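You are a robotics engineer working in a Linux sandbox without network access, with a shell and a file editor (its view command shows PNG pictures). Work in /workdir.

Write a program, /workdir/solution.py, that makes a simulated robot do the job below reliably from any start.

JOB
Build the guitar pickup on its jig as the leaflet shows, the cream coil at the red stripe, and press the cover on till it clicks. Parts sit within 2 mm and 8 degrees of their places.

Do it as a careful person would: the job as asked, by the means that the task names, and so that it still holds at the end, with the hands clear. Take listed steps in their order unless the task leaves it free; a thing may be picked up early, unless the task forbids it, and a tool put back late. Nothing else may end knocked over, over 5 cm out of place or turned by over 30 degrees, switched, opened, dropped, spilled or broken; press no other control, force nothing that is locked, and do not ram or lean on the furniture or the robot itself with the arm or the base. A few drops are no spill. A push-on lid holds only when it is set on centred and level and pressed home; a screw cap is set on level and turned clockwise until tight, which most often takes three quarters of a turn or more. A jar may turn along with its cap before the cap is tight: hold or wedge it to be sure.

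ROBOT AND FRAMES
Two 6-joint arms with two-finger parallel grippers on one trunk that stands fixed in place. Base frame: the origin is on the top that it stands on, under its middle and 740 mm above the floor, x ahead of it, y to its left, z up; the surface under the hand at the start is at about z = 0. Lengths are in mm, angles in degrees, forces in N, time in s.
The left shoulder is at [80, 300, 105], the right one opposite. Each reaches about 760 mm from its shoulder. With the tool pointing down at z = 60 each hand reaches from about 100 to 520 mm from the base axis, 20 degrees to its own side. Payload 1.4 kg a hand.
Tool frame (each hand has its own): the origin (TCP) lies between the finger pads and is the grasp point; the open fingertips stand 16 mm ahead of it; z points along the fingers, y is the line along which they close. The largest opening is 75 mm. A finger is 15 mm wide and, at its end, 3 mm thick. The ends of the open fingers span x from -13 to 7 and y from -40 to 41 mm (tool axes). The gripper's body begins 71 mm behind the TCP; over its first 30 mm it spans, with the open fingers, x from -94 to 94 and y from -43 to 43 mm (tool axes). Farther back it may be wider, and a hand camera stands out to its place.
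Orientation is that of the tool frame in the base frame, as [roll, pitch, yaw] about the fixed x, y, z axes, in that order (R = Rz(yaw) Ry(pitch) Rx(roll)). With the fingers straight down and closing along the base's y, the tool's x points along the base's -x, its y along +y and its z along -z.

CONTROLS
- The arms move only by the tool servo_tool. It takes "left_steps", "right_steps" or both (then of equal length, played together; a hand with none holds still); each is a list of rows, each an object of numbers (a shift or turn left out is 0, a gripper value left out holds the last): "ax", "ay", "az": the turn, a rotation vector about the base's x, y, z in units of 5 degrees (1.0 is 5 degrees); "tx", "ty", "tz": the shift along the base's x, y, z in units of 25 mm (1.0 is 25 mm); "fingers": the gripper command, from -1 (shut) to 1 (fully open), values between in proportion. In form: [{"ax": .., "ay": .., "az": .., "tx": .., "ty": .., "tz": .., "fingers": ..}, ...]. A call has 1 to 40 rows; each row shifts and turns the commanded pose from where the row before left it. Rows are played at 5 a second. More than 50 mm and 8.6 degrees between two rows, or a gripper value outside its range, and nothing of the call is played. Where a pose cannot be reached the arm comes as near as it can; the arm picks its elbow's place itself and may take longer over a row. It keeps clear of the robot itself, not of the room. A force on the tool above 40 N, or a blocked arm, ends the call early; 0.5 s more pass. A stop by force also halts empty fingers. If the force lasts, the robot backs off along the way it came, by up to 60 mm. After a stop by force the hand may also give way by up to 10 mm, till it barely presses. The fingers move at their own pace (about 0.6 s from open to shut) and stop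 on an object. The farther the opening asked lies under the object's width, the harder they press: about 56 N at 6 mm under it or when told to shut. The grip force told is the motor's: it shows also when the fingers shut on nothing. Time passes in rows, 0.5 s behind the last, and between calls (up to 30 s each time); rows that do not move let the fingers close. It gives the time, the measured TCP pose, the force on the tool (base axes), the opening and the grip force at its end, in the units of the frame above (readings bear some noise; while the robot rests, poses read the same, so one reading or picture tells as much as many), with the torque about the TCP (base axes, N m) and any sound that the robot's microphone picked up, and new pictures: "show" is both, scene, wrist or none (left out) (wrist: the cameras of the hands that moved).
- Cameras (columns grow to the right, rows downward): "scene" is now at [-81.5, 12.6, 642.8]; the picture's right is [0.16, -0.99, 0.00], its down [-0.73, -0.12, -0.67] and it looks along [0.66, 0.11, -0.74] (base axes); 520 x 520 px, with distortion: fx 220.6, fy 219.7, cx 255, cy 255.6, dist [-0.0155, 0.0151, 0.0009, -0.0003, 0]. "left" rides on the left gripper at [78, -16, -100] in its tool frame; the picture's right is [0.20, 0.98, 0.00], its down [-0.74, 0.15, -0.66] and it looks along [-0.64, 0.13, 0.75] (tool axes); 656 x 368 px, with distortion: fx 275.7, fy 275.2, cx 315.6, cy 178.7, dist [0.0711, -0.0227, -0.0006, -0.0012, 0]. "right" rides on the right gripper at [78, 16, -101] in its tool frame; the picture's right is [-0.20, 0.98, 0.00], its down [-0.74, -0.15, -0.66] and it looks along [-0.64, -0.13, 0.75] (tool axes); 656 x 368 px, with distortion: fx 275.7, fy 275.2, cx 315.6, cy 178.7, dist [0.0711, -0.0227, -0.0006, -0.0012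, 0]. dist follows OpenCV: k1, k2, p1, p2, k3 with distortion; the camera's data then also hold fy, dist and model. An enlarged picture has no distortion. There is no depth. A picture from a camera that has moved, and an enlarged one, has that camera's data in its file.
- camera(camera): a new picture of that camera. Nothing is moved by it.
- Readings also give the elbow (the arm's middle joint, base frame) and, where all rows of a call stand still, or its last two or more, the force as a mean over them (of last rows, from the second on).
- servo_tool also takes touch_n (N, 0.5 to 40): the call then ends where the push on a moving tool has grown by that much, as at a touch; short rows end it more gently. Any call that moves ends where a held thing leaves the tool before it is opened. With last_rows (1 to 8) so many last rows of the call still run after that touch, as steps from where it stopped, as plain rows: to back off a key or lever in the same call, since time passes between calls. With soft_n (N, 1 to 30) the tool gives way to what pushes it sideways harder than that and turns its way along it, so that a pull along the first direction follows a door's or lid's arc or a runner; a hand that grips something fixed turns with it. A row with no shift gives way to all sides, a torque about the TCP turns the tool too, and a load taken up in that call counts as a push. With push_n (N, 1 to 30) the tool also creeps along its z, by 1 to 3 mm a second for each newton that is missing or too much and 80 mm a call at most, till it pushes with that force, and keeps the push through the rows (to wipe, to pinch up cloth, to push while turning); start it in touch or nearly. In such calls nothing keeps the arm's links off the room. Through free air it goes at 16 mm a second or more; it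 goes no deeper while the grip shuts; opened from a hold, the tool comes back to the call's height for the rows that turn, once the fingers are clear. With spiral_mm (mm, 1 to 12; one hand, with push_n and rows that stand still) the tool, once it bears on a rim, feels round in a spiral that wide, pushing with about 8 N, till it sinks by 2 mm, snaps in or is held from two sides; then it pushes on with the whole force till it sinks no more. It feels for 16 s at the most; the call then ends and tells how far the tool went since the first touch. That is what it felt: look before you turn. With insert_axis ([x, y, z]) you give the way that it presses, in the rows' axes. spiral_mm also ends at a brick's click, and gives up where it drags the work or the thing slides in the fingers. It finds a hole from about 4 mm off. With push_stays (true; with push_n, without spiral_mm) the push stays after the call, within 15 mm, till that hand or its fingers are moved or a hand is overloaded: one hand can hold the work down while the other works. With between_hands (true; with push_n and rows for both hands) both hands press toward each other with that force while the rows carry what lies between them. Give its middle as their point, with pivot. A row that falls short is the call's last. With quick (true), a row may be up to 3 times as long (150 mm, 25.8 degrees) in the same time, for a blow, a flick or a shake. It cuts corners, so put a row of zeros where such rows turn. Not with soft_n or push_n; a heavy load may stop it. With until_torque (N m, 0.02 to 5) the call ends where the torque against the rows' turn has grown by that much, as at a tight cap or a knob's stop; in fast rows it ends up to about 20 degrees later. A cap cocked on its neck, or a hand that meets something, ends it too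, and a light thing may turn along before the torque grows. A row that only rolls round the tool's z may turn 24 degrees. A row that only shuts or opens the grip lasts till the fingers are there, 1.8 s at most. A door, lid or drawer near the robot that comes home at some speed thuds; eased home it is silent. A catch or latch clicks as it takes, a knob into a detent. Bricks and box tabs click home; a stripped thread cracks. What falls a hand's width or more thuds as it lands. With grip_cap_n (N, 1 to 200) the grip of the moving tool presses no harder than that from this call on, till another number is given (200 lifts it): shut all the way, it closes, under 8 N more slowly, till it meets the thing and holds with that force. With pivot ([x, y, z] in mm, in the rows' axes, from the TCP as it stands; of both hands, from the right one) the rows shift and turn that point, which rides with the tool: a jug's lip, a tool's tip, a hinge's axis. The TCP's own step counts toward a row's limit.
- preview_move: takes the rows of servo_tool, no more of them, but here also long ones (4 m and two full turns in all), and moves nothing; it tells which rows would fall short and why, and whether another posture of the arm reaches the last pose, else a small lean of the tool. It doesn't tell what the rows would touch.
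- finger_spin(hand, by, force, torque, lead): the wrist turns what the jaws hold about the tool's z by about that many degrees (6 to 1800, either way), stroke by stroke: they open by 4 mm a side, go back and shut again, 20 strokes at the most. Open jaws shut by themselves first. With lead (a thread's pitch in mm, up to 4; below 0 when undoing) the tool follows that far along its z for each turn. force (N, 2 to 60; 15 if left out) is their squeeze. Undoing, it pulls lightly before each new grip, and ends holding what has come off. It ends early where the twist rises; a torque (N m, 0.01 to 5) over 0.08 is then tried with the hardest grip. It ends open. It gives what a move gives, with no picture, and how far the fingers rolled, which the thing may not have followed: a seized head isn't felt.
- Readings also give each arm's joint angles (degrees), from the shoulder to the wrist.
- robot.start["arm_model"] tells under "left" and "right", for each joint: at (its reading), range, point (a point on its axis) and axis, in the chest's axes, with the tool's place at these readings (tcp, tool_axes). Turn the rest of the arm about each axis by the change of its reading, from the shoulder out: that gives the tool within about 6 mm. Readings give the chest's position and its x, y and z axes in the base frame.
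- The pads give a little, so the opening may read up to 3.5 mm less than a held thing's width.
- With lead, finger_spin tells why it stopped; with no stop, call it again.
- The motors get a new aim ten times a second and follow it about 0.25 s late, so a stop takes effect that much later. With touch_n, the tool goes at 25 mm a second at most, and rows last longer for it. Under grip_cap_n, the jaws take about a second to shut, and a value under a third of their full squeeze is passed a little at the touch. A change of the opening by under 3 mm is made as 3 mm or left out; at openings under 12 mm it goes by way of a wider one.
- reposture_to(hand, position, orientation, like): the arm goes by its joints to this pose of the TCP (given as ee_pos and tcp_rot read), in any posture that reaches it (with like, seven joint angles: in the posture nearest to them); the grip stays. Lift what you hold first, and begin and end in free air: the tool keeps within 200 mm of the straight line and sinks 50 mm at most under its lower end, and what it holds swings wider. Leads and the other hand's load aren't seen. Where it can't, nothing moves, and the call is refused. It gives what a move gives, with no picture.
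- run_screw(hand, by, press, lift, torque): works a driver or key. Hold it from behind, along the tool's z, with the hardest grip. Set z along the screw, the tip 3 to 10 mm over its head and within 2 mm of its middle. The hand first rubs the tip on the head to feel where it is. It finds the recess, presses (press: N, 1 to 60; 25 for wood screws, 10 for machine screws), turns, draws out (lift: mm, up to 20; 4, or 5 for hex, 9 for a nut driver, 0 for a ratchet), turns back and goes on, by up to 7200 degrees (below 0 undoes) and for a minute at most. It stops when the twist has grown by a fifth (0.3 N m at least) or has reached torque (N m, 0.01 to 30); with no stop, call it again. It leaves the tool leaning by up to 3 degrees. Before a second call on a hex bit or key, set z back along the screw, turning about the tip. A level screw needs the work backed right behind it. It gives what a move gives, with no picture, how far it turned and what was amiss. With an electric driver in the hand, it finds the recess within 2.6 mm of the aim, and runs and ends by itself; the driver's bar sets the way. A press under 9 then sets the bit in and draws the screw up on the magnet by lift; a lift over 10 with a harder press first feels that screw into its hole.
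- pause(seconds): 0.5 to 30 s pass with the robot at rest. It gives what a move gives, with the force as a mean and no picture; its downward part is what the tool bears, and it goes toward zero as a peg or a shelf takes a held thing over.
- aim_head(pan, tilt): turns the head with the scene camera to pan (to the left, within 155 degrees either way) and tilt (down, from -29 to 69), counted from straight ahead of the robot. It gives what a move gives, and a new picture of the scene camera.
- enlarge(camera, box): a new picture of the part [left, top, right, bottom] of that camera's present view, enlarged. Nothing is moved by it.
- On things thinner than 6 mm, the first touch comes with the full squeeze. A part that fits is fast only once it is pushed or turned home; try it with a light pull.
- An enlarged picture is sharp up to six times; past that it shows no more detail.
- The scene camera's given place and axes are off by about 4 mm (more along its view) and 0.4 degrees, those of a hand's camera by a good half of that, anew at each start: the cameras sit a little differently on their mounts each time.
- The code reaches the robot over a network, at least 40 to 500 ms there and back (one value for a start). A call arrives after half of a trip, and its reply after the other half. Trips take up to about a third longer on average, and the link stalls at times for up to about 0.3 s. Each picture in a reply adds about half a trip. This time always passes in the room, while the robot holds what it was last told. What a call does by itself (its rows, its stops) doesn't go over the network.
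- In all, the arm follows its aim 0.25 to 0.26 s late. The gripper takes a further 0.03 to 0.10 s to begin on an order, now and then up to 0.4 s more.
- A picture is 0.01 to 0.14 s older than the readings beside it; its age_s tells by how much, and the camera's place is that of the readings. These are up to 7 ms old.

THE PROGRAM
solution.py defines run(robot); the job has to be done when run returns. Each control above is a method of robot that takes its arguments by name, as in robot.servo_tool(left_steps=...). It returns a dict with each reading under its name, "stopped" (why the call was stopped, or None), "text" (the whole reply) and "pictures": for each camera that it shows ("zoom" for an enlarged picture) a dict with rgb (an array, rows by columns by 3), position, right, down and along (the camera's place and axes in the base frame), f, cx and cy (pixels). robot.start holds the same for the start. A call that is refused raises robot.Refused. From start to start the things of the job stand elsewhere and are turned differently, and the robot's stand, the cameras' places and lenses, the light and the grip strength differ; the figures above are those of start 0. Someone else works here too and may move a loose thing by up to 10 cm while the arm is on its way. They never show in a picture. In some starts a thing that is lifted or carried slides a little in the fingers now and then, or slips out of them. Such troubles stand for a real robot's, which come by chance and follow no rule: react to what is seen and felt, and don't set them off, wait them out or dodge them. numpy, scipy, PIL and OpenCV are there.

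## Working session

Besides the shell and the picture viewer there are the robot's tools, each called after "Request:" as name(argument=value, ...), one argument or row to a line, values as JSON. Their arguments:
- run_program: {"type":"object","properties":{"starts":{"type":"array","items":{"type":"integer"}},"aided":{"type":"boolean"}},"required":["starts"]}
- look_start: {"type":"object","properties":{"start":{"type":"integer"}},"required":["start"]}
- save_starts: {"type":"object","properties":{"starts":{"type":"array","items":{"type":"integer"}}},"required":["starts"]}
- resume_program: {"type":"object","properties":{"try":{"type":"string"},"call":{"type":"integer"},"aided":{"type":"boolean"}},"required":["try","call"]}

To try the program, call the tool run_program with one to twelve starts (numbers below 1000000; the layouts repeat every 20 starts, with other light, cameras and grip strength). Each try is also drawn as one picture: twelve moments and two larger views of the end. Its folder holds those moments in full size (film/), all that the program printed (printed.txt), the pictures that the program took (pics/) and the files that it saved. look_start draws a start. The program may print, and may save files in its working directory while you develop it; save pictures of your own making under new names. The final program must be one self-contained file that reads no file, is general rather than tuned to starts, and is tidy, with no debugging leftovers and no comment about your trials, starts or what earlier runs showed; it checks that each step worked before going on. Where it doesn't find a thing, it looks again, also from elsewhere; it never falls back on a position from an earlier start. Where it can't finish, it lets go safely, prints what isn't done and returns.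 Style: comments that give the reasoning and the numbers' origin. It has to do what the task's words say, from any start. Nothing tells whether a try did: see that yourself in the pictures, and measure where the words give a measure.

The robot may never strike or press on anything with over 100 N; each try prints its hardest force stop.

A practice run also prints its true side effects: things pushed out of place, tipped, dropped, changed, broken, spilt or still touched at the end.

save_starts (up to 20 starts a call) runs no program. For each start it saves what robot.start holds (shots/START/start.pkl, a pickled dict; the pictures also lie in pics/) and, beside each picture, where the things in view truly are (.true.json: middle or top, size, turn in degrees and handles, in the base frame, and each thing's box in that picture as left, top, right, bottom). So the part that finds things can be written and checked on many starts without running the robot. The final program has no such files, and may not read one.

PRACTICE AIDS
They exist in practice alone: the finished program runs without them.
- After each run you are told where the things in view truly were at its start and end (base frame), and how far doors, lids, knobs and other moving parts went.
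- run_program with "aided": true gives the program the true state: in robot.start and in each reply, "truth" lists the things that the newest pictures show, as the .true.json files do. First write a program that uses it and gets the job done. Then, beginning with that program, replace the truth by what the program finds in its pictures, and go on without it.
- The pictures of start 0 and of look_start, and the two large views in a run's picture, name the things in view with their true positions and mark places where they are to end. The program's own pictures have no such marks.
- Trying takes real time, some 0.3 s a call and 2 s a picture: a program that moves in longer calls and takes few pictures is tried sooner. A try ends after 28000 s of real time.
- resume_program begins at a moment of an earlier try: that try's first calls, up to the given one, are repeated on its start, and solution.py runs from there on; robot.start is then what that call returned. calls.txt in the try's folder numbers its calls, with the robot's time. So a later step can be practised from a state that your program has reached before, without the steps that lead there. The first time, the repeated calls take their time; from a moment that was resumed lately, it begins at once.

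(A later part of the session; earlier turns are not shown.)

```bash
cd /workdir; cat dev/src/a_geom.py dev/src/b_parts.py
```

```text
import itertools
from collections import defaultdict

import cv2
import numpy as np
from scipy.linalg import block_diag
from scipy.spatial.transform import Rotation

EX, EY, EZ = np.eye(3)


# ---------------------------------------------------------------- poses (4 x 4, mm and degrees)

def turn(w):
    """Rotation matrix of a rotation vector given in degrees."""
    return cv2.Rodrigues(np.radians(np.asarray(w, float)))[0]


def turn_of(R):
    return Rotation.from_matrix(R).as_rotvec(degrees=True)


def pose(R=None, p=(0, 0, 0)):
    T = np.eye(4)
    if R is not None:
        T[:3, :3] = R
    T[:3, 3] = p
    return T


def at(x=0.0, y=0.0, z=0.0, yaw=0.0):
    return pose(turn([0, 0, yaw]), (x, y, z))


def inv(T):
    return pose(T[:3, :3].T, -T[:3, :3].T @ T[:3, 3])


def carry(T, X):
    return np.asarray(X, float) @ T[:3, :3].T + T[:3, 3]


def nudged(T, d):
    """T shifted by d[:3] and turned about its own origin by d[3:], in the parent's axes."""
    return pose(turn(d[3:]) @ T[:3, :3], T[:3, 3] + d[:3])


def offset(A, B):
    """The nudge that takes pose B to pose A."""
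    return np.r_[A[:3, 3] - B[:3, 3], turn_of(A[:3, :3] @ B[:3, :3].T)]


def norm(v):
    return np.linalg.norm(v, axis=-1)


def cross(a, b):
    return a[..., [1, 2, 0]] * b[..., [2, 0, 1]] - a[..., [2, 0, 1]] * b[..., [1, 2, 0]]


def unit(v):
    v = np.asarray(v, float)
    return v / np.maximum(norm(v)[..., None], 1e-12)


def angle(u, v):
    return float(np.degrees(np.arccos(np.clip(unit(u) @ unit(v), -1, 1))))


def raised(T, by):
    return pose(T[:3, :3], T[:3, 3] + by * EZ)


def both(R):
    """The rotation R for the shift and the turn of a nudge at once."""
    return block_diag(R, R)


def yaw_of(T):
    return float(np.degrees(np.arctan2(T[1, 0], T[0, 0])))


# ---------------------------------------------------------------- shapes

def rect(length, width, z, r=0.0, x=0.0, y=0.0, n=5):
    """Level outline of a rectangle with corners of radius r, anticlockwise."""
    out = []
    for k, (sx, sy) in enumerate(((1, 1), (-1, 1), (-1, -1), (1, -1))):
        for a in np.radians(90 * k + (np.linspace(0, 90, n) if r else np.zeros(1))):
            out.append((x + sx * (length / 2 - r) + r * np.cos(a), y + sy * (width / 2 - r) + r * np.sin(a), z))
    return np.array(out)


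def circle(r, z, x=0.0, y=0.0, n=20):
    a = np.arange(n) * 2 * np.pi / n
    return np.c_[x + r * np.cos(a), y + r * np.sin(a), np.full(n, z)]


def stadium(length, width, z, n=13):
    a = np.radians(np.linspace(-90, 90, n))
    half = np.c_[(length - width) / 2 + width / 2 * np.cos(a), width / 2 * np.sin(a), np.full(n, z)]
    return np.r_[half, half * [-1, -1, 1]]


class Shape:
    """Convex solids (which hide things and are kept clear of) and points along visible edges.

    An edge point has its place, its direction, the normals of the two faces that meet there, a
    weight, and whether the edge is smooth: a smooth edge shows only as part of the outline."""

    def __init__(self, step):
        self.step, self.solids, self.radius = step, [], 0.0
        self.edges, self.corners = np.zeros((0, 14)), np.zeros((0, 3))

    def _edge(self, a, b, n1, n2, weight, smooth):
        length = norm(b - a)
        n = max(1, int(length / self.step + 0.47))
        X = a + (np.arange(n)[:, None] + 0.5) / n * (b - a)
        rest = np.r_[unit(b - a), n1, n2, weight * min(1.0, length / self.step), smooth]
        self.edges = np.r_[self.edges, np.c_[X, np.tile(rest, (n, 1))]]

    def body(self, *rings, weight=1.0, solid=True, skip=()):
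        """A convex body through level outlines, lowest first; rings in skip show no edge."""
        n = len(rings[0])
        sides = []
        for lo, hi in zip(rings, rings[1:]):
            sides.append(unit(cross(np.roll(hi, -1, 0) - lo, hi - np.roll(lo, -1, 0))))
        faces = [np.tile(-EZ, (n, 1))] + sides + [np.tile(EZ, (n, 1))]
        for k, ring in enumerate(rings if weight else ()):
            for i in range(n):
                if k not in skip:
                    n1, n2 = faces[k][i], faces[k + 1][i]
                    self._edge(ring[i], ring[(i + 1) % n], n1, n2, weight, n1 @ n2 > 0.9)
                if k and norm(ring[i] - rings[k - 1][i]) > 1.75:
                    n1, n2 = faces[k][i - 1], faces[k][i]
                    self._edge(rings[k - 1][i], ring[i], n1, n2, weight, n1 @ n2 > 0.8)
        V = np.vstack(rings)
        self.corners = np.r_[self.corners, V]
        self.radius = float(norm(self.corners).max())
        if solid:
            A = np.vstack(sides + [-EZ, EZ])
            self.solids.append((A, (A @ V.T).max(1), (V.max(0) + V.min(0)) / 2, norm(np.ptp(V, axis=0)) / 2))
        return self

    def block(self, length, width, z0, z1, x=0.0, y=0.0, **how):
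        return self.body(rect(length, width, z0, x=x, y=y), rect(length, width, z1, x=x, y=y), **how)

    def line(self, a, b, normal, weight=1.0):
        self._edge(a, b, normal, normal, weight, False)

    def mark(self, ring, normal=EZ, weight=1.0):
        """A closed line on a face: a hole's rim or a painted patch."""
        for a, b in zip(ring, np.roll(ring, -1, 0)):
            self.line(a, b, normal, weight)
        return self

    def gap(self, X):
        """Distance of points from the solids, below 0 inside (too small off edges and corners)."""
        return np.min([(X @ A.T - b).max(1) for A, b, _, _ in self.solids], axis=0)

    def hides(self, eye, X, margin):
        """Which points lie behind a solid, as seen from the eye; the solids are grown by margin."""
        D = X - eye
        hidden = np.zeros(len(X), bool)
        reach = norm(D)
        for A, b, middle, radius in self.solids:
            along = D @ (middle - eye) / reach
            near = np.flatnonzero(norm(middle - eye) ** 2 - along ** 2 < (radius + 2 + margin) ** 2)
            if len(near):
                rate = D[near] @ A.T
                rate[np.abs(rate) < 1e-9] = 1e-9
                t = (b + margin - A @ eye) / rate
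                enter = np.where(rate < 0, t, 0).max(1)
                hidden[near] |= enter < np.where(rate > 0, t, 1).min(1).clip(None, 1)
        return hidden


class Body:
    """Something with a pose T. It may ride on a carrier; link is then its pose on that."""

    def __init__(self, link, shape=None, carrier=None):
        self.link, self.shape, self.carrier = link, shape, carrier

    @property
    def T(self):
        return self.link if self.carrier is None else self.carrier.T @ self.link

    @T.setter
    def T(self, T):
        self.link = T if self.carrier is None else inv(self.carrier.T) @ T

    @property
    def p(self):
        return self.T[:3, 3]

    def ride(self, carrier):
        T = self.T
        self.carrier = carrier
        self.T = T

    def corners(self):
        return carry(self.T, self.shape.corners)
# ---------------------------------------------------------------- the parts
# All sizes were measured by fitting these models to close pictures taken from several sides.
# x runs along a part's length and z up; the jig's red stripe is on its -y side.

SIGNS = (1, -1)
CORNERS = list(itertools.product(SIGNS, SIGNS))


def jig_shape():
    s = Shape(2.0)
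    s.body(rect(124, 75.4, 2), rect(124, 75.4, 13), rect(122.6, 74, 13.65), skip=(0,), weight=0.5)
    s.block(104, 51.8, 13.65, 21.7)
    s.body(rect(64.6, 29.5, 21.7), rect(64.6, 29.5, 30.7), rect(62.5, 27.4, 32))
    s.mark(rect(90, 8.3, 13.75, y=-31.75), weight=0.5)
    for k in SIGNS:
        s.body(*(circle(r, z, 39 * k, n=12) for r, z in ((1.3, 21.7), (1.3, 26), (0.4, 28.1))))
    return s


def board_shape():
    return Shape(4.0).block(189, 169, 0, BOARD_TOP, skip=(0,), weight=0.7).mark(rect(180, 160, BOARD_TOP))


def coil_board_shape():
    s = board_shape()
    for length, width, top, x, y in ((54, 20, 27.6, -40, 45), (36, 8, 20, 45, 45),
                                     (30, 8.6, 20, 45, -5), (30, 8.6, 20, 45, -50)):
        s.block(length, width, BOARD_TOP, top, x, y, skip=(0,))
    return s


def pole_board_shape():
    s = board_shape()
    s.body(rect(164, 72, BOARD_TOP, 3.3, y=-35.5), rect(164, 72, 20.1, 3.3, y=-35.5))
    for k, side in itertools.product(range(6), SIGNS):
        s.mark(circle(2.68, 20.1, 26 * (k - 2.5), -35.5 + 20 * side, 8), weight=3)
    return s


def baseplate_shape():
    """The origin is on the plate's upper face."""
    s = Shape(1.2).block(68, 36.1, -1.2, 0)
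    ear = np.array([(32.8, -6), (41, -6), (42.4, -5.4), (43, -4), (43, 4), (42.4, 5.4), (41, 6), (32.8, 6)])

    def stud(length, width, taper, x, y):
        s.body(rect(length, width, 0, x=x, y=y), rect(length - taper, width - taper, 2.1, x=x, y=y), weight=0.4)

    for k in SIGNS:
        s.block(48, 1.2, 0, 1.9, y=17.45 * k, skip=(0,), weight=0.6)
        s.block(60, 1, -4.9, -1.2, y=17.5 * k, skip=(1,), weight=0.6)
        s.block(1.2, 12, -10.8, -1.2, x=33.4 * k, skip=(1,))
        s.body(*(np.c_[k * ear, np.full(8, z)] for z in (-10.8, -9.6)))
        s.mark(circle(1.65, -9.6, 39 * k, n=12), weight=2)
        stud(2.15, 8.2, 1.3, 30.4 * k, 0)
    for a, b in CORNERS:
        s.body(*(circle(r, z, 20 * a, 9 * b, 12) for r, z in ((1.1, 0), (1.1, 8.7), (0.33, 10.75))), weight=1.5)
        stud(3.7, 5.7, 1.9, 10 * a, 9.4 * b)
        stud(2.35, 3.5, 1.3, 29.5 * a, 14.75 * b)
    return s


def bobbin_shape():
    s = Shape(1.2)
    s.body(stadium(66.7, 17.3, 4.05), stadium(66.7, 17.3, 5.52))
    s.body(stadium(66.7, 17.3, -5.52), stadium(66.7, 17.3, -4.05))
    s.body(stadium(65.5, 16.1, -4.05), stadium(65.5, 16.1, 4.05), weight=0.4)
    for side in SIGNS:
        for x in HOLES:
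            s.mark(circle(2.54, 5.52 * side, x, n=14), side * EZ)
        for k in SIGNS:
            s.mark(circle(1.33, 5.52 * side, 20 * k, n=8), side * EZ)
    return s


def cover_shape():
    """A frame: its outline gives the edges, its four walls and its rim are the solids."""
    h = 9.77
    s = Shape(1.5).body(rect(71, 39, -h, 2.1), rect(71, 39, h, 2.1), solid=False)
    s.mark(rect(63, 32, h, 6, n=7))
    foot = rect(69, 37, -h)
    for a, b in zip(foot, np.roll(foot, -1, 0)):
        s.line(a, b, cross(EZ, unit(b - a)), weight=0.5)
    for k in SIGNS:
        s.block(69, 1, -h, h, y=19 * k, weight=0).block(1, 37, -h, h, x=35 * k, weight=0)
        s.block(69, 3.5, h - 0.8, h, y=17.75 * k, weight=0).block(4, 37, h - 0.8, h, x=33.5 * k, weight=0)
    return s


def pole_shape():
    return Shape(0.7).body(*(circle(r, z) for r, z in ((1.8, -9), (2.38, -8.38), (2.38, 8.38), (1.8, 9))))


def finger_shape(side):
    """In tool axes with the grip shut: a wedge whose edge is straight on the camera's side."""
    def ring(back, thick):
        far = FINGER_EDGE - 11 - 0.92 * min(back, 36.5)
        return rect(FINGER_EDGE - far, thick - 0.4, TIP - back, x=(FINGER_EDGE + far) / 2, y=side * (thick + 0.4) / 2)
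    s = Shape(1.0).body(ring(27.3, 8.15), ring(1, 3.35), ring(0, 2.6), skip=(0, 1))
    s.body(ring(36.5, 11.7), ring(27.3, 8.15), skip=(0, 1))
    return s.body(ring(87, 28), ring(36.5, 11.7), weight=0)


BOARD_TOP = 12.0
HOLES = 10.0 * (np.arange(6) - 2.5)
TIP = 16.0            # the fingertips, along the tool's z
FINGER_EDGE = 5.5     # the fingers' straight edge, along the tool's x
FINGERS = [finger_shape(side) for side in SIGNS]
```

```bash
cd /workdir; cat dev/src/c_view.py
```

```text
# ---------------------------------------------------------------- pictures

class View(Body):
    """A picture without distortion. Its pose is the camera's: x right, y down, z ahead."""

    def __init__(self, picture):
        self.f, self.c = picture["f"], np.array([picture["cx"], picture["cy"]], float)
        rgb = np.ascontiguousarray(picture["rgb"], np.uint8)
        if picture.get("dist") is not None:
            K = np.array([[self.f, 0, self.c[0]], [0, picture["fy"], self.c[1]], [0, 0, 1]])
            square = K.copy()
            square[1, 1] = self.f
            maps = cv2.initUndistortRectifyMap(K, np.asarray(picture["dist"], float), None, square,
                                               rgb.shape[1::-1], cv2.CV_32FC1)
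            rgb = cv2.remap(rgb, *maps, cv2.INTER_CUBIC, borderMode=cv2.BORDER_REPLICATE)
        self.rgb = rgb
        self.size = np.array(rgb.shape[1::-1])
        self.image = cv2.GaussianBlur(rgb.astype(np.float32), (0, 0), 0.7)
        axes = np.array([picture["right"], picture["down"], picture["along"]], float).T
        self.told = pose(Rotation.from_matrix(axes).as_matrix(), picture["position"])
        self.maps = {}
        super().__init__(self.told)

    def pixel(self, X):
        Y = carry(inv(self.T), X)
        return self.c + self.f * Y[..., :2] / np.maximum(Y[..., 2:], 1.0)

    def ray(self, uv):
        d = (np.asarray(uv, float) - self.c) / self.f
        return np.concatenate([d, np.ones_like(d[..., :1])], -1) @ self.T[:3, :3].T

    def on_level(self, uv, z):
        d = self.ray(uv)
        return self.T[:3, 3] + d * ((z - self.T[2, 3]) / d[..., 2])[..., None]

    def holds(self, uv, border=3):
        return np.all((uv >= border) & (uv < self.size - border), axis=-1)

    def scale(self, X):
        """Pixels to the millimetre at that place."""
        return self.f / max(1.0, (X - self.T[:3, 3]) @ self.T[:3, 2])

    def shows(self, body):
        """Whether any of the body may lie in the picture."""
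        depth = (body.p - self.p) @ self.T[:3, 2]
        r = 1.5 * body.shape.radius
        return depth > -r and (depth < r or self.holds(self.pixel(body.p), -r * self.f / (depth - r / 2)))

    def box(self, X, least):
        """A box of the picture's own shape round these points, at least that wide."""
        uv = np.array([[0, 0], self.size]) if X is None else self.pixel(X).clip(0, self.size)
        share = min(1.0, max(least / self.size[0], *((np.ptp(uv, axis=0) + 8) / self.size)))
        corner = ((uv.min(0) + uv.max(0) - share * self.size) / 2).clip(0, (1 - share) * self.size)
        return [int(v) for v in np.r_[corner, corner + share * self.size]]

    def colours(self, uv, image=None):
        uv = np.asarray(uv, np.float32)
        flat = uv.reshape(-1, 2)
        pad = np.zeros((-len(flat) % 512, 2), np.float32)
        out = cv2.remap(self.image if image is None else image, np.r_[flat, pad].reshape(-1, 512, 2), None,
                        cv2.INTER_LINEAR, borderMode=cv2.BORDER_REPLICATE)
        return out.reshape(len(flat) + len(pad), -1)[:len(flat)].reshape(uv.shape[:-1] + (-1,))

    def edge_maps(self, shrink):
        """For eight directions: how clearly (0 to 1) an edge crosses it at each pixel."""
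        if shrink not in self.maps:
            small = cv2.resize(self.image, None, fx=1 / shrink, fy=1 / shrink, interpolation=cv2.INTER_AREA)
            light = cv2.GaussianBlur(small, (0, 0), 1.5).mean(2) + DARK
            gx, gy = (cv2.Sobel(small, cv2.CV_32F, k, 1 - k) / 8 for k in (1, 0))
            xx, xy, yy = (cv2.GaussianBlur((a * b).mean(2), (0, 0), 0.6) / light ** 2
                          for a, b in ((gx, gx), (gx, gy), (gy, gy)))
            out = []
            for a in np.arange(8) * np.pi / 8:
                across = np.cos(2 * a) * (xx - yy) + 2 * np.sin(2 * a) * xy
                out.append(np.maximum(across, 0) / (xx + yy + CLEAR_EDGE ** 2))
            self.maps[shrink] = np.array(out, np.float32)
        return self.maps[shrink]


DARK = 30.0          # grey levels added to the brightness that contrast is divided by: shadows are grainy
FAINT_EDGE = 0.008   # contrast per pixel that the grain alone seldom reaches
CLEAR_EDGE = 0.025   # contrast per pixel from which an edge counts in full


def seen_edges(view, body, screens=(), most=700):
    """The body's edge points that the view can show: (rows, pixels, normals in the picture).

    screens are (body, margin) of what may stand in the way."""
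    shape, T, E = body.shape, body.T, body.shape.edges
    eye = carry(inv(T), view.T[:3, 3])
    ray = unit(eye - E[:, :3])
    a, b = (ray * E[:, 6:9]).sum(1), (ray * E[:, 9:12]).sum(1)
    rows = np.flatnonzero(np.where(E[:, 13] > 0, a * b < 0, np.maximum(a, b) > 0.1))
    X = carry(T, E[rows, :3])
    keep = view.holds(view.pixel(X)) & ((X - view.T[:3, 3]) @ view.T[:3, 2] > 20)
    rows = rows[keep]
    if len(rows) > most:
        rows = rows[np.linspace(0, len(rows) - 1, most).astype(int)]
    rows = rows[~shape.hides(eye, E[rows, :3], -0.08)]
    X = carry(T, E[rows, :3])
    for other, margin in screens:
        if other is not body:
            back = inv(other.T)
            keep = ~other.shape.hides(carry(back, view.T[:3, 3]), carry(back, X), margin)
            rows, X = rows[keep], X[keep]
    uv = view.pixel(X)
    along = view.pixel(X + 0.2 * E[rows, 3:6] @ T[:3, :3].T) - uv
    return rows, uv, unit(along)[:, ::-1] * [1, -1]


def edges_near(view, uv, normal, reach):
    """The three best edges within reach pixels along each normal: (distances, clearness 0 to 1)."""
    s = np.arange(-np.ceil(reach) - 2, np.ceil(reach) + 2.1)
    side = normal[:, ::-1] * [1, -1]
    P = uv[:, None, None] + s[None, :, None, None] * normal[:, None, None] \
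        + np.array([-1.3, 0, 1.3])[None, None, :, None] * side[:, None, None]
    line = view.colours(P).mean(2)
    slope = norm(line[:, 2:] - line[:, :-2]) / (2 * 3 ** 0.5)
    lo, mid, hi = slope[:, :-2], slope[:, 1:-1], slope[:, 2:]
    contrast = mid / (line[:, 2:-2].mean(2) + DARK)
    clear = np.where((mid >= lo) & (mid > hi) & (contrast > FAINT_EDGE),
                     contrast ** 2 / (contrast ** 2 + CLEAR_EDGE ** 2), 0)
    where = s[2:-2] + 0.5 * (lo - hi) / np.minimum(lo - 2 * mid + hi, -1e-6)
    best = np.argsort(-clear * np.exp(-0.5 * (s[2:-2] / reach) ** 2), axis=1)[:, :3]
    return np.take_along_axis(where, best, 1), np.take_along_axis(clear, best, 1)


def shift_scores(maps, uv, normal, weight, reach, shrink):
    """How well (0 to 1) the edge points lie on the maps' edges at each shift up to reach pixels."""
    r = int(np.ceil(reach / shrink))
    way = np.round(np.arctan2(normal[:, 1], normal[:, 0]) / (np.pi / 8)).astype(int) % 8
    total = np.zeros((2 * r + 1, 2 * r + 1), np.float32)
    for k, (u, v), w in zip(way, np.round((uv + 0.5) / shrink - 0.5).astype(int), weight):
        patch = maps[k, max(v - r, 0):max(v + r + 1, 0), max(u - r, 0):max(u + r + 1, 0)]
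        total[max(r - v, 0):, max(r - u, 0):][:patch.shape[0], :patch.shape[1]] += w * patch
    return total / max(weight.sum(), 1e-6)


def best_shift(view, bodies, screens, reach):
    """The shift in pixels, up to reach, that lays the bodies' edges best on the picture's, and its score."""
    seen = [(body, *seen_edges(view, body, screens, 250)) for body in bodies]
    uv, normal = (np.concatenate([s[k] for s in seen]) for k in (2, 3))
    weight = np.concatenate([body.shape.edges[rows, 12] for body, rows, _, _ in seen])
    total = cv2.GaussianBlur(shift_scores(view.edge_maps(2), uv, normal, weight, reach, 2), (0, 0), 0.7)
    r = len(total) // 2
    s = np.arange(-r, r + 1) / r
    total *= 1 - 0.12 * (s[None] ** 2 + s[:, None] ** 2)   # of two like fits, the nearer
    v, u = np.unravel_index(total.argmax(), total.shape)
    return 2.0 * np.array([u - r, v - r]), float(total[v, u])


def spread(shift, tilt, yaw=None, height=None):
    """Covariance of a nudge from its standard deviations."""
    return np.diag(np.square([shift, shift, shift if height is None else height,
                              tilt, tilt, tilt if yaw is None else yaw])).astype(float)


class Fit:
    """Fits the poses of the free bodies to the pictures' edges by Gauss-Newton, and moves them there.

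    free gives each body's covariance about the pose that it has in priors, or else has now; it may
    hold a view's carrier. sights are (view, body, screens), and reaches the search widths in pixels,
    one for each round. share and count then tell, for each body, what part of its visible edge the
    pictures confirm and how much is visible; cov has the free bodies' new covariances."""

    def __init__(self, free, sights, reaches=(6, 4, 2.5, 2), priors=None):
        self.share, self.count, self.cov = defaultdict(float), defaultdict(float), dict(free)
        self.slot = {body: slice(6 * k, 6 * k + 6) for k, body in enumerate(free)}
        priors = {body: body.T for body in free} | (priors or {})
        stiff = block_diag(*(np.linalg.inv(cov) for cov in free.values()))
        for reach in reaches:
            terms = [self._terms(*sight, reach) for sight in sights]
            slope, where, clear, weight = (np.concatenate(part) for part in zip(*terms))
            away = np.concatenate([offset(body.T, priors[body]) for body in free])
            d = np.zeros(len(away))
            for width in (0.7 * reach, 0.5 * reach, 0.35 * reach, 0.35 * reach):
                miss = where - (slope @ d)[:, None]
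                liking = clear / (1 + (miss / max(width, 0.6)) ** 2) ** 2
                pick = liking.argmax(1)[:, None]
                miss, liking = (np.take_along_axis(x, pick, 1)[:, 0] for x in (miss, liking))
                # Neighbouring points share their errors, so each counts as if good to 1.5 px only.
                w = weight * liking / max(1.5, width) ** 2
                H = (slope.T * w) @ slope + stiff
                d += np.linalg.solve(H, slope.T @ (w * miss) - stiff @ (away + d))
            for body, slot in self.slot.items():
                body.T = nudged(body.T, d[slot])
        cov = np.linalg.inv(H)
        self.cov = {body: cov[slot, slot] for body, slot in self.slot.items()}
        for (_, body, _), (slope, where, clear, weight) in zip(sights, terms):
            hit = np.minimum(1, 2 * clear) * np.exp(-0.5 * ((where - (slope @ d)[:, None]) / 0.8) ** 2)
            self.share[body] += weight @ hit.max(1)
            self.count[body] += weight.sum()
        for body, count in self.count.items():
            self.share[body] /= max(count, 1.0)

    def _terms(self, view, body, screens, reach):
        """Per edge point: how the nudges move it across its edge, the edges near it, its weight."""
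        rows, uv, normal = seen_edges(view, body, screens)
        slope = np.zeros((len(rows), 6 * len(self.slot)))
        if not len(rows):
            return slope, np.zeros((0, 3)), np.zeros((0, 3)), np.zeros(0)
        X = carry(body.T, body.shape.edges[rows, :3])
        Y = carry(inv(view.T), X)
        g = np.c_[normal, -(normal * Y[:, :2]).sum(1) / Y[:, 2]] * (view.f / Y[:, 2:]) @ view.T[:3, :3].T
        for mover, sign in ((body, 1), (view, -1), (view.carrier, -1)):
            if mover in self.slot:
                slope[:, self.slot[mover]] = sign * np.c_[g, np.radians(cross(X - mover.p, g))]
        return slope, *edges_near(view, uv, normal, reach), body.shape.edges[rows, 12]


def seek(view, mover, cov, bodies, screens, others=None):
    """Like Fit for one view, but from as far off as cov allows: it first tries shifts and turns.

    The mover is the camera, its carrier or the one body; others are further free bodies."""
    prior, sign = mover.T, 1 if mover in bodies else -1
    points = [carry(b.T, b.shape.edges[seen_edges(view, b, screens, 60)[0], :3]) for b in bodies]
    X = np.concatenate(points + [np.zeros((0, 3))])
    if len(X) > 5:
        middle = X.mean(0)
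        # H is how the middle of what is seen moves in the picture with the mover's nudge.
        g = np.array([view.pixel(middle + 0.1 * e) - view.pixel(middle) for e in np.eye(3)]).T / 0.1
        H = sign * np.c_[g, np.radians(cross(middle - mover.p, g))]
        gain = cov @ H.T @ np.linalg.inv(H @ cov @ H.T + 0.25 * np.eye(2))
        reach = min(150.0, 3.5 * np.linalg.eigvalsh(H @ cov @ H.T)[-1] ** 0.5)
        rest = cov - gain @ H @ cov
        swing = rest[:, 5] / rest[5, 5] ** 0.5
        sweep = np.radians(swing[5]) * np.sqrt((norm(X - middle) ** 2).mean()) * view.scale(middle)
        tries = np.linspace(-2.5, 2.5, 2 * min(4, int(sweep)) + 1) if sweep >= 1 else [0]
        found = []
        for k in tries if reach > 4 else ():
            mover.T = nudged(prior, k * swing)
            shift, score = best_shift(view, bodies, screens, reach)
            found.append((score * (1 - 0.01 * k * k), k * swing + gain @ shift))
        mover.T = nudged(prior, max(found, key=lambda f: f[0])[1]) if found else prior
    sights = [(view, body, screens) for body in bodies]
    return Fit({mover: cov} | (others or {}), sights, (7, 5, 3.5, 2.5, 2, 2), {mover: prior})
```

```bash
cd /workdir; cat dev/src/d_arm.py
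```

```text
# ---------------------------------------------------------------- an arm

JOINTS = [0, 1, 3, 4, 5, 6]   # the readings' third joint is a dummy
BASE, SHOULDER, ELBOW, PITCH, YAW, ROLL = range(6)
OPEN = 75.0


def tool_down(yaw=0.0, lean=0.0):
    """Fingers down, closing along the base's y turned by yaw; a lean above 0 lowers the camera."""
    return turn([0, 0, 180 + yaw]) @ turn([180, 0, 0]) @ turn([0, -lean, 0])


class Arm(Body):
    """One arm, driven joint by joint. T is the tool's true pose, as well as it is known.

    The true joint angles differ from the read ones by bias, which the hand's camera keeps up to date."""

    def __init__(self, robot, hand):
        super().__init__(np.eye(4))
        self.robot, self.hand = robot, hand
        model, chest = robot.start["arm_model"][hand], np.array(robot.start["chest position"]).round()
        self.axes = unit(np.array(model["axis"])[JOINTS])
        self.points = np.array(model["point"])[JOINTS] + chest
        self.zero, self.limits = np.array(model["at"])[JOINTS], np.array(model["range"])[JOINTS]
        self.home = pose(Rotation.from_matrix(np.array(model["tool_axes"]).T).as_matrix(), model["tcp"] + chest)
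        self.bias, self.doubt = np.zeros(6), np.eye(6) * 1.5 ** 2
        self.band = {side: np.array([0.75, 1.7, 0.9, 0.75, 0.75, 0.7]) for side in SIGNS}
        self.fingers = [Body(np.eye(4), shape, self) for shape in FINGERS]
        self.held = None
        self.q = np.array(robot.start[hand + "_joint angles"])[JOINTS]
        self.note(robot.start)
        self.aim = self.q.copy()
        self.lens = View(robot.start["pictures"][hand])
        self.told_mount = inv(self.chain(self.q)[0]) @ self.lens.told
        self.mount = self.told_mount

    def chain(self, q):
        """The tool's pose at these joint angles, and its nudge per degree of each joint."""
        T, axes, points = np.eye(4), [], []
        for axis, point, by in zip(self.axes, self.points, q - self.zero):
            axes.append(T[:3, :3] @ axis)
            points.append(carry(T, point))
            R = turn(axis * by)
            T = T @ pose(R, point - R @ point)
        T = T @ self.home
        return T, np.r_[np.radians(cross(np.array(axes), T[:3, 3] - points)).T, np.transpose(axes)]

    def solve(self, T, q):
        """The joint angles near q that give pose T, or None."""
        for _ in range(25):
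            now, J = self.chain(q)
            step = np.linalg.lstsq(J, offset(T, now), rcond=1e-5)[0]
            q = q + step * min(1.0, 25 / max(np.abs(step).max(), 1e-9))
            if np.abs(step).max() < 2e-3:
                return q if norm(offset(T, now)) < 0.1 else None
        return None

    def posture(self, T, margin=3.0):
        """True joint angles for pose T with the elbow up and that margin to all limits, or None."""
        out = T[:2, 3] - self.points[BASE, :2]
        q = np.array([np.degrees(np.arctan2(out[1], out[0])) * self.axes[BASE, 2], 20, 90, 60, 90, 0])
        now, J = self.chain(q)
        q[5] = np.clip(offset(T, now)[3:] @ J[3:, 5], -150, 150)
        q = self.solve(T, q)
        if q is None or np.minimum(q - self.bias - self.limits[:, 0], self.limits[:, 1] - q + self.bias).min() < margin:
            return None
        return q

    def note(self, reply):
        """Takes a reply's readings. The pose is read finer than the joint angles, so they come from it."""
        h, before = self.hand, self.q
        R = Rotation.from_euler("xyz", reply[h + "_tcp_rot"], degrees=True).as_matrix()
        self.q = np.array(reply[h + "_joint angles"])[JOINTS]
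        self.read(pose(R, reply[h + "_ee_pos"]))
        self.opening, self.squeeze = reply[h + "_grip_width"], reply[h + "_finger_force"]
        for side, finger in zip(SIGNS, self.fingers):
            finger.link = at(y=side * max(self.opening, 0) / 2)
        # The bias drifts by some hundredths of the way gone; the base's gears have 0.4 degrees of play.
        gone = np.abs(self.q - before)
        self.doubt += np.diag(np.minimum(0.012 * gone, 0.4) ** 2 + 0.04 ** 2)
        self.doubt[BASE, BASE] += 0.3 ** 2 * (gone[BASE] > 0.15)
        return reply

    def read(self, T):
        q = self.solve(T, self.q)
        self.q = self.q if q is None else q
        self.T, self.J = self.chain(self.q + self.bias)

    def play(self, aims, opening=None, **options):
        """One row for each of these joint aims, or more where a row would be too long."""
        rows, ends, todo = [], [self.aim], list(aims)[::-1]
        while todo:
            d = offset(self.chain(todo[-1])[0], self.chain(ends[-1])[0])
            if norm(d[:3]) > 49 or norm(d[3:]) > 8.5:
                todo.append((todo[-1] + ends[-1]) / 2)
            else:
                ends.append(np.array(todo.pop()))
                rows.append(dict(zip(("tx", "ty", "tz", "ax", "ay", "az"), d / np.repeat([25, 5], 3))))
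        if opening is not None:
            rows[0]["fingers"] = 2 * opening / OPEN - 1
        for k in range(0, len(rows), 40):
            reply = self.note(self.robot.servo_tool(**{self.hand + "_steps": rows[k:k + 40]}, **options))
            self.aim = ends[min(k + 40, len(rows))]
            if reply["stopped"]:
                break
        return reply

    def steps(self, a, b, shift=35.0, spin=7.5):
        """Joint aims from a to b, about that many mm and degrees apart at the most."""
        d = self.chain((a + b) / 2)[1] @ (b - a)
        n = int(max(1, np.ceil(max(norm(d[:3]) / shift, norm(d[3:]) / spin, np.abs(b - a).max() / 11))))
        return [a + (b - a) * k / n for k in range(1, n + 1)]

    def resync(self):
        """A stopped call leaves the motors' aim unknown; an absolute move to the present pose sets it."""
        T = self.chain(self.q)[0]
        self.aim = self.q.copy()
        self.note(self.robot.reposture_to(
            hand=self.hand, position=T[:3, 3].tolist(), like=np.insert(self.q, 2, 0).tolist(),
            orientation=Rotation.from_matrix(T[:3, :3]).as_euler("xyz", degrees=True).tolist()))

    def bands(self, way):
        """How far the aim has to lead each joint, the way that it is to go, before friction lets go."""
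        return np.where(way > 0, self.band[1], -self.band[-1]) * (way != 0)

    def follow(self, path, opening=None):
        """Goes through these true joint angles, with the aim leading by most of the friction."""
        aims, before = [], self.q
        for q in path:
            q = q - self.bias
            way = np.where(np.abs(q - before) > 0.3, q - before, 0)
            aims += [step + 0.8 * self.bands(way) for step in self.steps(before, q)]
            before = q
        return self.play(aims + [aims[-1], before], opening)

    def nudge(self, dq, learn=True):
        """Moves the joints by dq. A joint follows a brief pulse by half of what exceeds its friction
        band and a longer push by all of it; the bands are learned from what each nudge achieves."""
        q, brief = self.q, np.abs(dq) < 0.6
        brief[SHOULDER] = False
        lead = self.bands(dq)
        n = 0 if not dq[~brief].any() else int(np.clip(np.abs(dq).max() / 0.8 + 2, 2, 8))
        aims = [q + ~brief * (lead + dq * min(1, k / (n - 1))) for k in range(1, n + 1)]
        if dq[brief].any():
            aims.append(q + np.where(brief, lead + 2 * dq, dq))
        self.play(aims + [q + dq])
        short = (dq - (self.q - q)) * np.sign(dq) * np.where(brief, 2, 1)
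        for j in np.flatnonzero(dq) if learn else ():
            band = self.band[int(np.sign(dq[j]))]
            band[j] = np.clip(band[j] + np.clip(0.5 * short[j], -0.25, 0.25), 0.3, 3.0 if j == SHOULDER else 2.0)
        log('   nudge', dq, 'got', self.q - q)  #D

    def grip(self, opening):
        return self.play([self.q] * 3, opening)

    def trust(self, cov):
        """Takes over the pose T that a picture has corrected, with its covariance."""
        q = self.solve(self.T, self.q + self.bias)
        if q is not None:
            back = np.linalg.inv(self.J)
            self.bias, self.doubt = q - self.q, back @ cov @ back.T
        self.T, self.J = self.chain(self.q + self.bias)

    def rise(self, q, link=np.eye(4)):
        """Joint steps that lift a point of the hand by 1 mm. The shoulder does it alone where its arc
        is steep, for the other joints then stay stuck and the path is known; else the wrist helps."""
        T, J = self.chain(q)
        J = J[:3] + np.radians(cross(J[3:].T, carry(T, link[:3, 3]) - T[:3, 3])).T
        out = unit((T[:3, 3] - self.points[BASE]) * [1, 1, 0])
        slope = out @ J[:, SHOULDER] / J[2, SHOULDER]
        v = np.zeros(6)
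        v[[SHOULDER, PITCH]] = np.linalg.solve([out @ J[:, [SHOULDER, PITCH]], J[2, [SHOULDER, PITCH]]],
                                               [slope if abs(slope) < 0.27 else 0, 1])
        return np.where(np.abs(v) < 1e-6, 0, v)

    def picture(self, points=None, least=110):
        """An enlarged picture round these points; all of the view without any."""
        self.lens.T = self.T @ self.mount
        view = View(self.robot.enlarge(camera=self.hand, box=self.lens.box(points, least))["pictures"]["zoom"])
        self.read(view.told @ inv(self.told_mount))
        view.carrier, view.link = self, self.mount
        return view

    def calibrate(self):
        """Finds how the camera sits on the hand (off by 2.5 mm, 0.25 degrees) from the open fingers."""
        view = self.picture(carry(self.T, np.r_[rect(30, 96, -12, x=-9), rect(14, 90, TIP + 4)]))
        fit = seek(view, view, spread(2.5, 0.25), self.fingers, ())
        self.mount = view.link
        log('mount', self.hand, offset(self.mount, self.told_mount), [round(fit.share[f], 2) for f in self.fingers])  #D
        return min(fit.share[finger] for finger in self.fingers) > 0.4
```

```bash
cd /workdir; cat dev/src/e_things.py dev/src/f_plan.py
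```

```text
# ---------------------------------------------------------------- kinds of things

HALF_TURNS = [at(), at(yaw=180)]
FLIP = pose(turn([180, 0, 0]))


class Kind:
    """What is the same for all things of a kind.

    box is the part that the fingers may take (sizes, and the height of its top), grips are the axes
    that they may close along with a cost for each, and depths how far down they go, the best first.
    alike are the turns that leave the thing looking the same."""

    def __init__(self, shape, box=None, grips=(), depths=(), alike=(np.eye(4),)):
        self.shape, self.grips, self.depths, self.alike = shape, grips, depths, alike
        if box:
            self.half = np.array(box[:3]) / 2
            self.middle = (box[3] - self.half[2]) * EZ


def bar(length, width, height, depths):
    return Kind(Shape(1.0).block(length, width, -height / 2, height / 2), (length, width, height, height / 2),
                ((1, 0), (0, 3)), depths, HALF_TURNS + [T @ FLIP for T in HALF_TURNS])


JIG, COIL_BOARD, POLE_BOARD = Kind(jig_shape()), Kind(coil_board_shape()), Kind(pole_board_shape())
BASEPLATE = Kind(baseplate_shape(), (68, 36, 6.8, 1.9), ((1, 0), (0, 4)), (9, 6.5, 4.5), HALF_TURNS)
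MAGNET = bar(58, 12.3, 5.85, (4.3, 3.2))
SPACER = bar(56, 4, 5.85, (3.2, 2.6))
BOBBIN = Kind(bobbin_shape(), (66.7, 17.3, 11.04, 5.52), ((0, 0), (1, 0.5), (2, 0.5)), (9, 6.5, 4),
              HALF_TURNS + [T @ FLIP for T in HALF_TURNS])
COVER = Kind(cover_shape(), (71, 39, 19.54, 9.77), ((1, 0), (2, 0.5)), (10, 6.5, 4), HALF_TURNS)
POLE = Kind(pole_shape(), (4.76, 4.76, 18, 9), ((1, 0), (2, 2)), (6, 8, 4.2),
            [at(yaw=yaw) @ T for yaw in range(0, 360, 15) for T in (at(), FLIP)])


class Thing(Body):
    """A thing on the table. cov is how well its pose is known; a steady one serves as a landmark."""

    def __init__(self, kind, T, colour=None, steady=False):
        super().__init__(T, kind.shape)
        self.kind, self.colour, self.steady = kind, colour, steady
        self.cov = spread(2.5, 0.7, 3, 0.4)


class Seat:
    """Where a part belongs: at link on its parent.

    stages are the steps of the way down, each (hover, aim, play): the part waits hover mm over its
    seat till its path through the height aim is true within play mm."""

    def __init__(self, name, kind, colour, parent, link, stages):
        self.name, self.kind, self.colour, self.parent = name, kind, colour, parent
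        self.link, self.stages, self.part = link, stages, None

    @property
    def T(self):
        return self.parent.part.T @ self.link


def leaflet(jig):
    """The seats in the leaflet's order."""
    root = Seat("jig", JIG, None, None, at(), ())
    root.part = jig
    # The plate rests on the jig's block; its legs meet the block 9.6 mm above that, its ears the pins at 5.7.
    plate = Seat("baseplate", BASEPLATE, None, root, at(z=33.2), [(14, 4.5, 0.4)])
    # The bars pass the brass pins (10.75 mm high) and are caught by studs (2.1 mm high).
    seats = [plate, Seat("magnet", MAGNET, None, plate, at(z=2.93), [(15, 8, 0.8), (5.5, 1.5, 0.4)])]
    # Only the studs' side of a spacer's slot (12.25 to 16.85) has a lead-in, so the aim leans that way.
    seats += [Seat("spacer", SPACER, None, plate, at(y=14.25 * k, z=2.93), [(15, 8, 1.0), (5.5, 1.7, 0.35)])
              for k in SIGNS]
    # The pins' points stand 4.9 mm over the bars that the coils lie on.
    coils = {colour: Seat(colour + " coil", BOBBIN, colour, plate, at(y=y, z=11.4), [(9, 4, 0.35)])
             for colour, y in (("cream", -9), ("black", 9))}
    seats += coils.values()
    # A pole stands on the plate, 16.9 mm under the mouth of its hole.
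    for metal, coil in (("silver", "cream"), ("gold", "black")):
        seats += [Seat(metal + " pole", POLE, metal, coils[coil], at(x=x, z=-2.4), [(21, 16.5, 0.25)]) for x in HOLES]
    # The cover's rim comes to lie on the coils; its foot passes them from 18.7 mm up, the plate's rim from 3.7.
    return seats + [Seat("cover", COVER, None, plate, at(z=7.95), [(24, 17, 0.4), (13, 9, 0.6), (7, 3, 0.3)])]
# ---------------------------------------------------------------- choosing a grip

def finger_points(side):
    """Points round one finger, closer together toward its tip."""
    out = []
    for back in (0, 2, 4.5, 7, 10, 14, 19, 27, 36, 60, 87):
        width, thick = 11 + 0.92 * min(back, 36.5), np.interp(back, (0, 27.3, 36.5, 87), (3.2, 8.15, 11.7, 28))
        for x in FINGER_EDGE - np.linspace(0, width, int(width / (2.2 + back / 12)) + 2):
            out += [(x, side * y, TIP - back) for y in (0.4, thick)]
    return np.array(out)


FINGER_POINTS = [finger_points(side) for side in SIGNS]
# The gripper's body as the manual gives it, the wrist behind it, and the camera's box on either side.
BULK = np.array([(x, y, -71.0) for x in np.linspace(-94, 8, 9) for y in np.linspace(-48, 48, 9)]
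                + [(x, y, z) for x in (-94, -44, 8) for y in (-48, 0, 48) for z in (-101, -160, -240)]
                + [(x, y, z) for x in (62, 78, 94) for y in np.linspace(-30, 30, 6) for z in (-85, -115)])
TIPS = at(z=TIP)


def hand_points(opening):
    """Points on the hand, and how much room each needs beyond the fingertips' own: errors of 1.5 degrees
    grow with the distance from the tips, and the bulk's points lie far apart."""
    X = np.concatenate([P + side * opening / 2 * EY for side, P in zip(SIGNS, FINGER_POINTS)] + [BULK])
    need = 0.026 * norm(X * [1, 0, 1] - TIP * EZ)
    need[-len(BULK):] += 4
    return X, need


def clearance(X, bodies):
    """Distance of points from the table and the bodies."""
    gap = X[:, 2].copy()
    for body in bodies:
        near = np.flatnonzero(norm(X - body.p) < body.shape.radius + 12)
        if len(near):
            gap[near] = np.minimum(gap[near], body.shape.gap(carry(inv(body.T), X[near])))
    return gap


def pose_cost(arm, T, opening, bodies):
    """What it costs to come down to this pose of the tool, or None where that can't be done."""
    X, need = hand_points(opening)
    if (clearance(carry(T, X), bodies) - need).min() < 0:
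        return None
    q = arm.posture(T)
    if q is None or q[ELBOW] < 14:
        return None
    # The way in is checked from 1.5 mm up, so that the surface under the tips doesn't count as tight.
    v = arm.rise(q, TIPS)
    room = min((clearance(carry(arm.chain(q + h * v)[0], X), bodies) - need).min() for h in (1.5, 8, 18))
    if room < 0.5:
        return None
    to_limits = np.minimum(q - arm.limits[:, 0], arm.limits[:, 1] - q)
    # A stretched arm has the most friction, and the wrist has to follow the shoulder near the base.
    return (2 * max(0, 1.9 - room) + 0.25 * np.maximum(0, 12 - to_limits).sum()
            + 0.05 * max(0, 50 - q[ELBOW]) + 0.004 * abs(q[ROLL]))


class Grip:
    """A way to take a part: the tool's pose on it (link), its width there, and the opening on the way."""

    def __init__(self, link, width, opening, cost):
        self.link, self.width, self.opening, self.cost = link, width, opening, cost
        self.arm = None


LEANS = (0, 8, -8, 16, -16, 24, -24, 30, -30, 35, -35, 40)


def grips_of(part):
    """The ways to take the part as it lies, the handiest first."""
    kind, out = part.kind, []
    R = part.T[:3, :3]
    frames = [R]
    if kind is POLE:
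        across = unit(cross(R[:, 2], EZ)) if abs(R[2, 2]) < 0.999 else EY
        R = np.c_[cross(across, R[:, 2]), across, R[:, 2]]
        frames = [R @ turn(yaw * EZ) for yaw in range(0, 180, 15)] if abs(R[2, 2]) > 0.7 else [R]
    middle = carry(part.T, kind.middle)
    for R, (axis, axis_cost), side in itertools.product(frames, kind.grips, SIGNS):
        top = int(np.abs(R[2]).argmax())
        if axis == top or abs(R[2, axis]) > 0.55:
            continue
        up, y = R[:, top] * np.sign(R[2, top]), side * R[:, axis]
        x = cross(y, -up)
        width, height, length = 2 * kind.half[[axis, top, 3 - axis - top]]
        depths = [d for d in kind.depths if d < height + 5 * (kind is BASEPLATE)]
        # Along a part that is short the tips may stand off its middle a little, along a long one more.
        shifts = (0, 3, -3) if length < 17.5 else (0, 3, -3, 6, -6) if length < 30 else (0, 10, -10)
        for lean, (k, depth), shift, spare in itertools.product(LEANS, enumerate(depths), shifts, (3.5, 2)):
            tool = np.c_[x, y, -up] @ turn([0, -lean, 0])
            # With a lean, one corner of the tip is the lowest: that goes to the depth, nearer the middle.
            corner = FINGER_EDGE * np.clip(lean / 16, -1, 1)
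            low = middle + up * (height / 2 - depth) + x * (shift + 0.5 * corner)
            p = low - tool @ [corner, 0, TIP] + up * (FINGER_EDGE - abs(corner)) * abs(np.sin(np.radians(lean)))
            cost = axis_cost + abs(lean) / 16 + 0.7 * k + abs(shift) / 3 + (3.5 - spare) / 2
            out.append(Grip(inv(part.T) @ pose(tool, p), width, min(OPEN, width + 2 * spare), cost))
    return sorted(out, key=lambda grip: grip.cost)


def best_place(arm, kind, link, width, goals, bodies, enough=0.3):
    """(cost, goal, the goal's like pose) of the best way to set down a part that the tool holds at link."""
    best = None
    for goal, extra in goals:
        if best and best[0] <= extra + enough:
            break
        for alike in kind.alike:
            T = goal @ alike @ link
            if T[2, 2] < -0.45:
                cost = pose_cost(arm, T, width + 3, bodies)
                if cost is not None:
                    cost += extra + angle(T[:3, 2], -EZ) / 30
                    if best is None or cost < best[0]:
                        best = cost, goal, alike
    return best


def plan(arms, part, goals, bodies):
    """The best grip with which some arm takes the part and sets it down at one of the goals, or None.

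    goals are (pose, cost), the cheapest first."""
    best, least, good = None, np.inf, 0
    others = [body for body in bodies if body is not part]
    arms = [arm for arm in arms if norm((part.p - arm.points[BASE])[:2]) < 620]
    for grip in grips_of(part):
        if grip.cost > least or good >= 10:
            break
        if not any((goal @ alike @ grip.link)[2, 2] < -0.45 for goal, _ in goals for alike in part.kind.alike[:4]):
            continue
        for arm in arms:
            cost = pose_cost(arm, part.T @ grip.link, grip.opening, others + [part])
            if cost is not None and grip.cost + cost < least:
                place = best_place(arm, part.kind, grip.link, grip.width, goals, others)
                if place:
                    good += 1
                    if grip.cost + cost + place[0] < least:
                        best, least, grip.arm = grip, grip.cost + cost + place[0], arm
    return best
```

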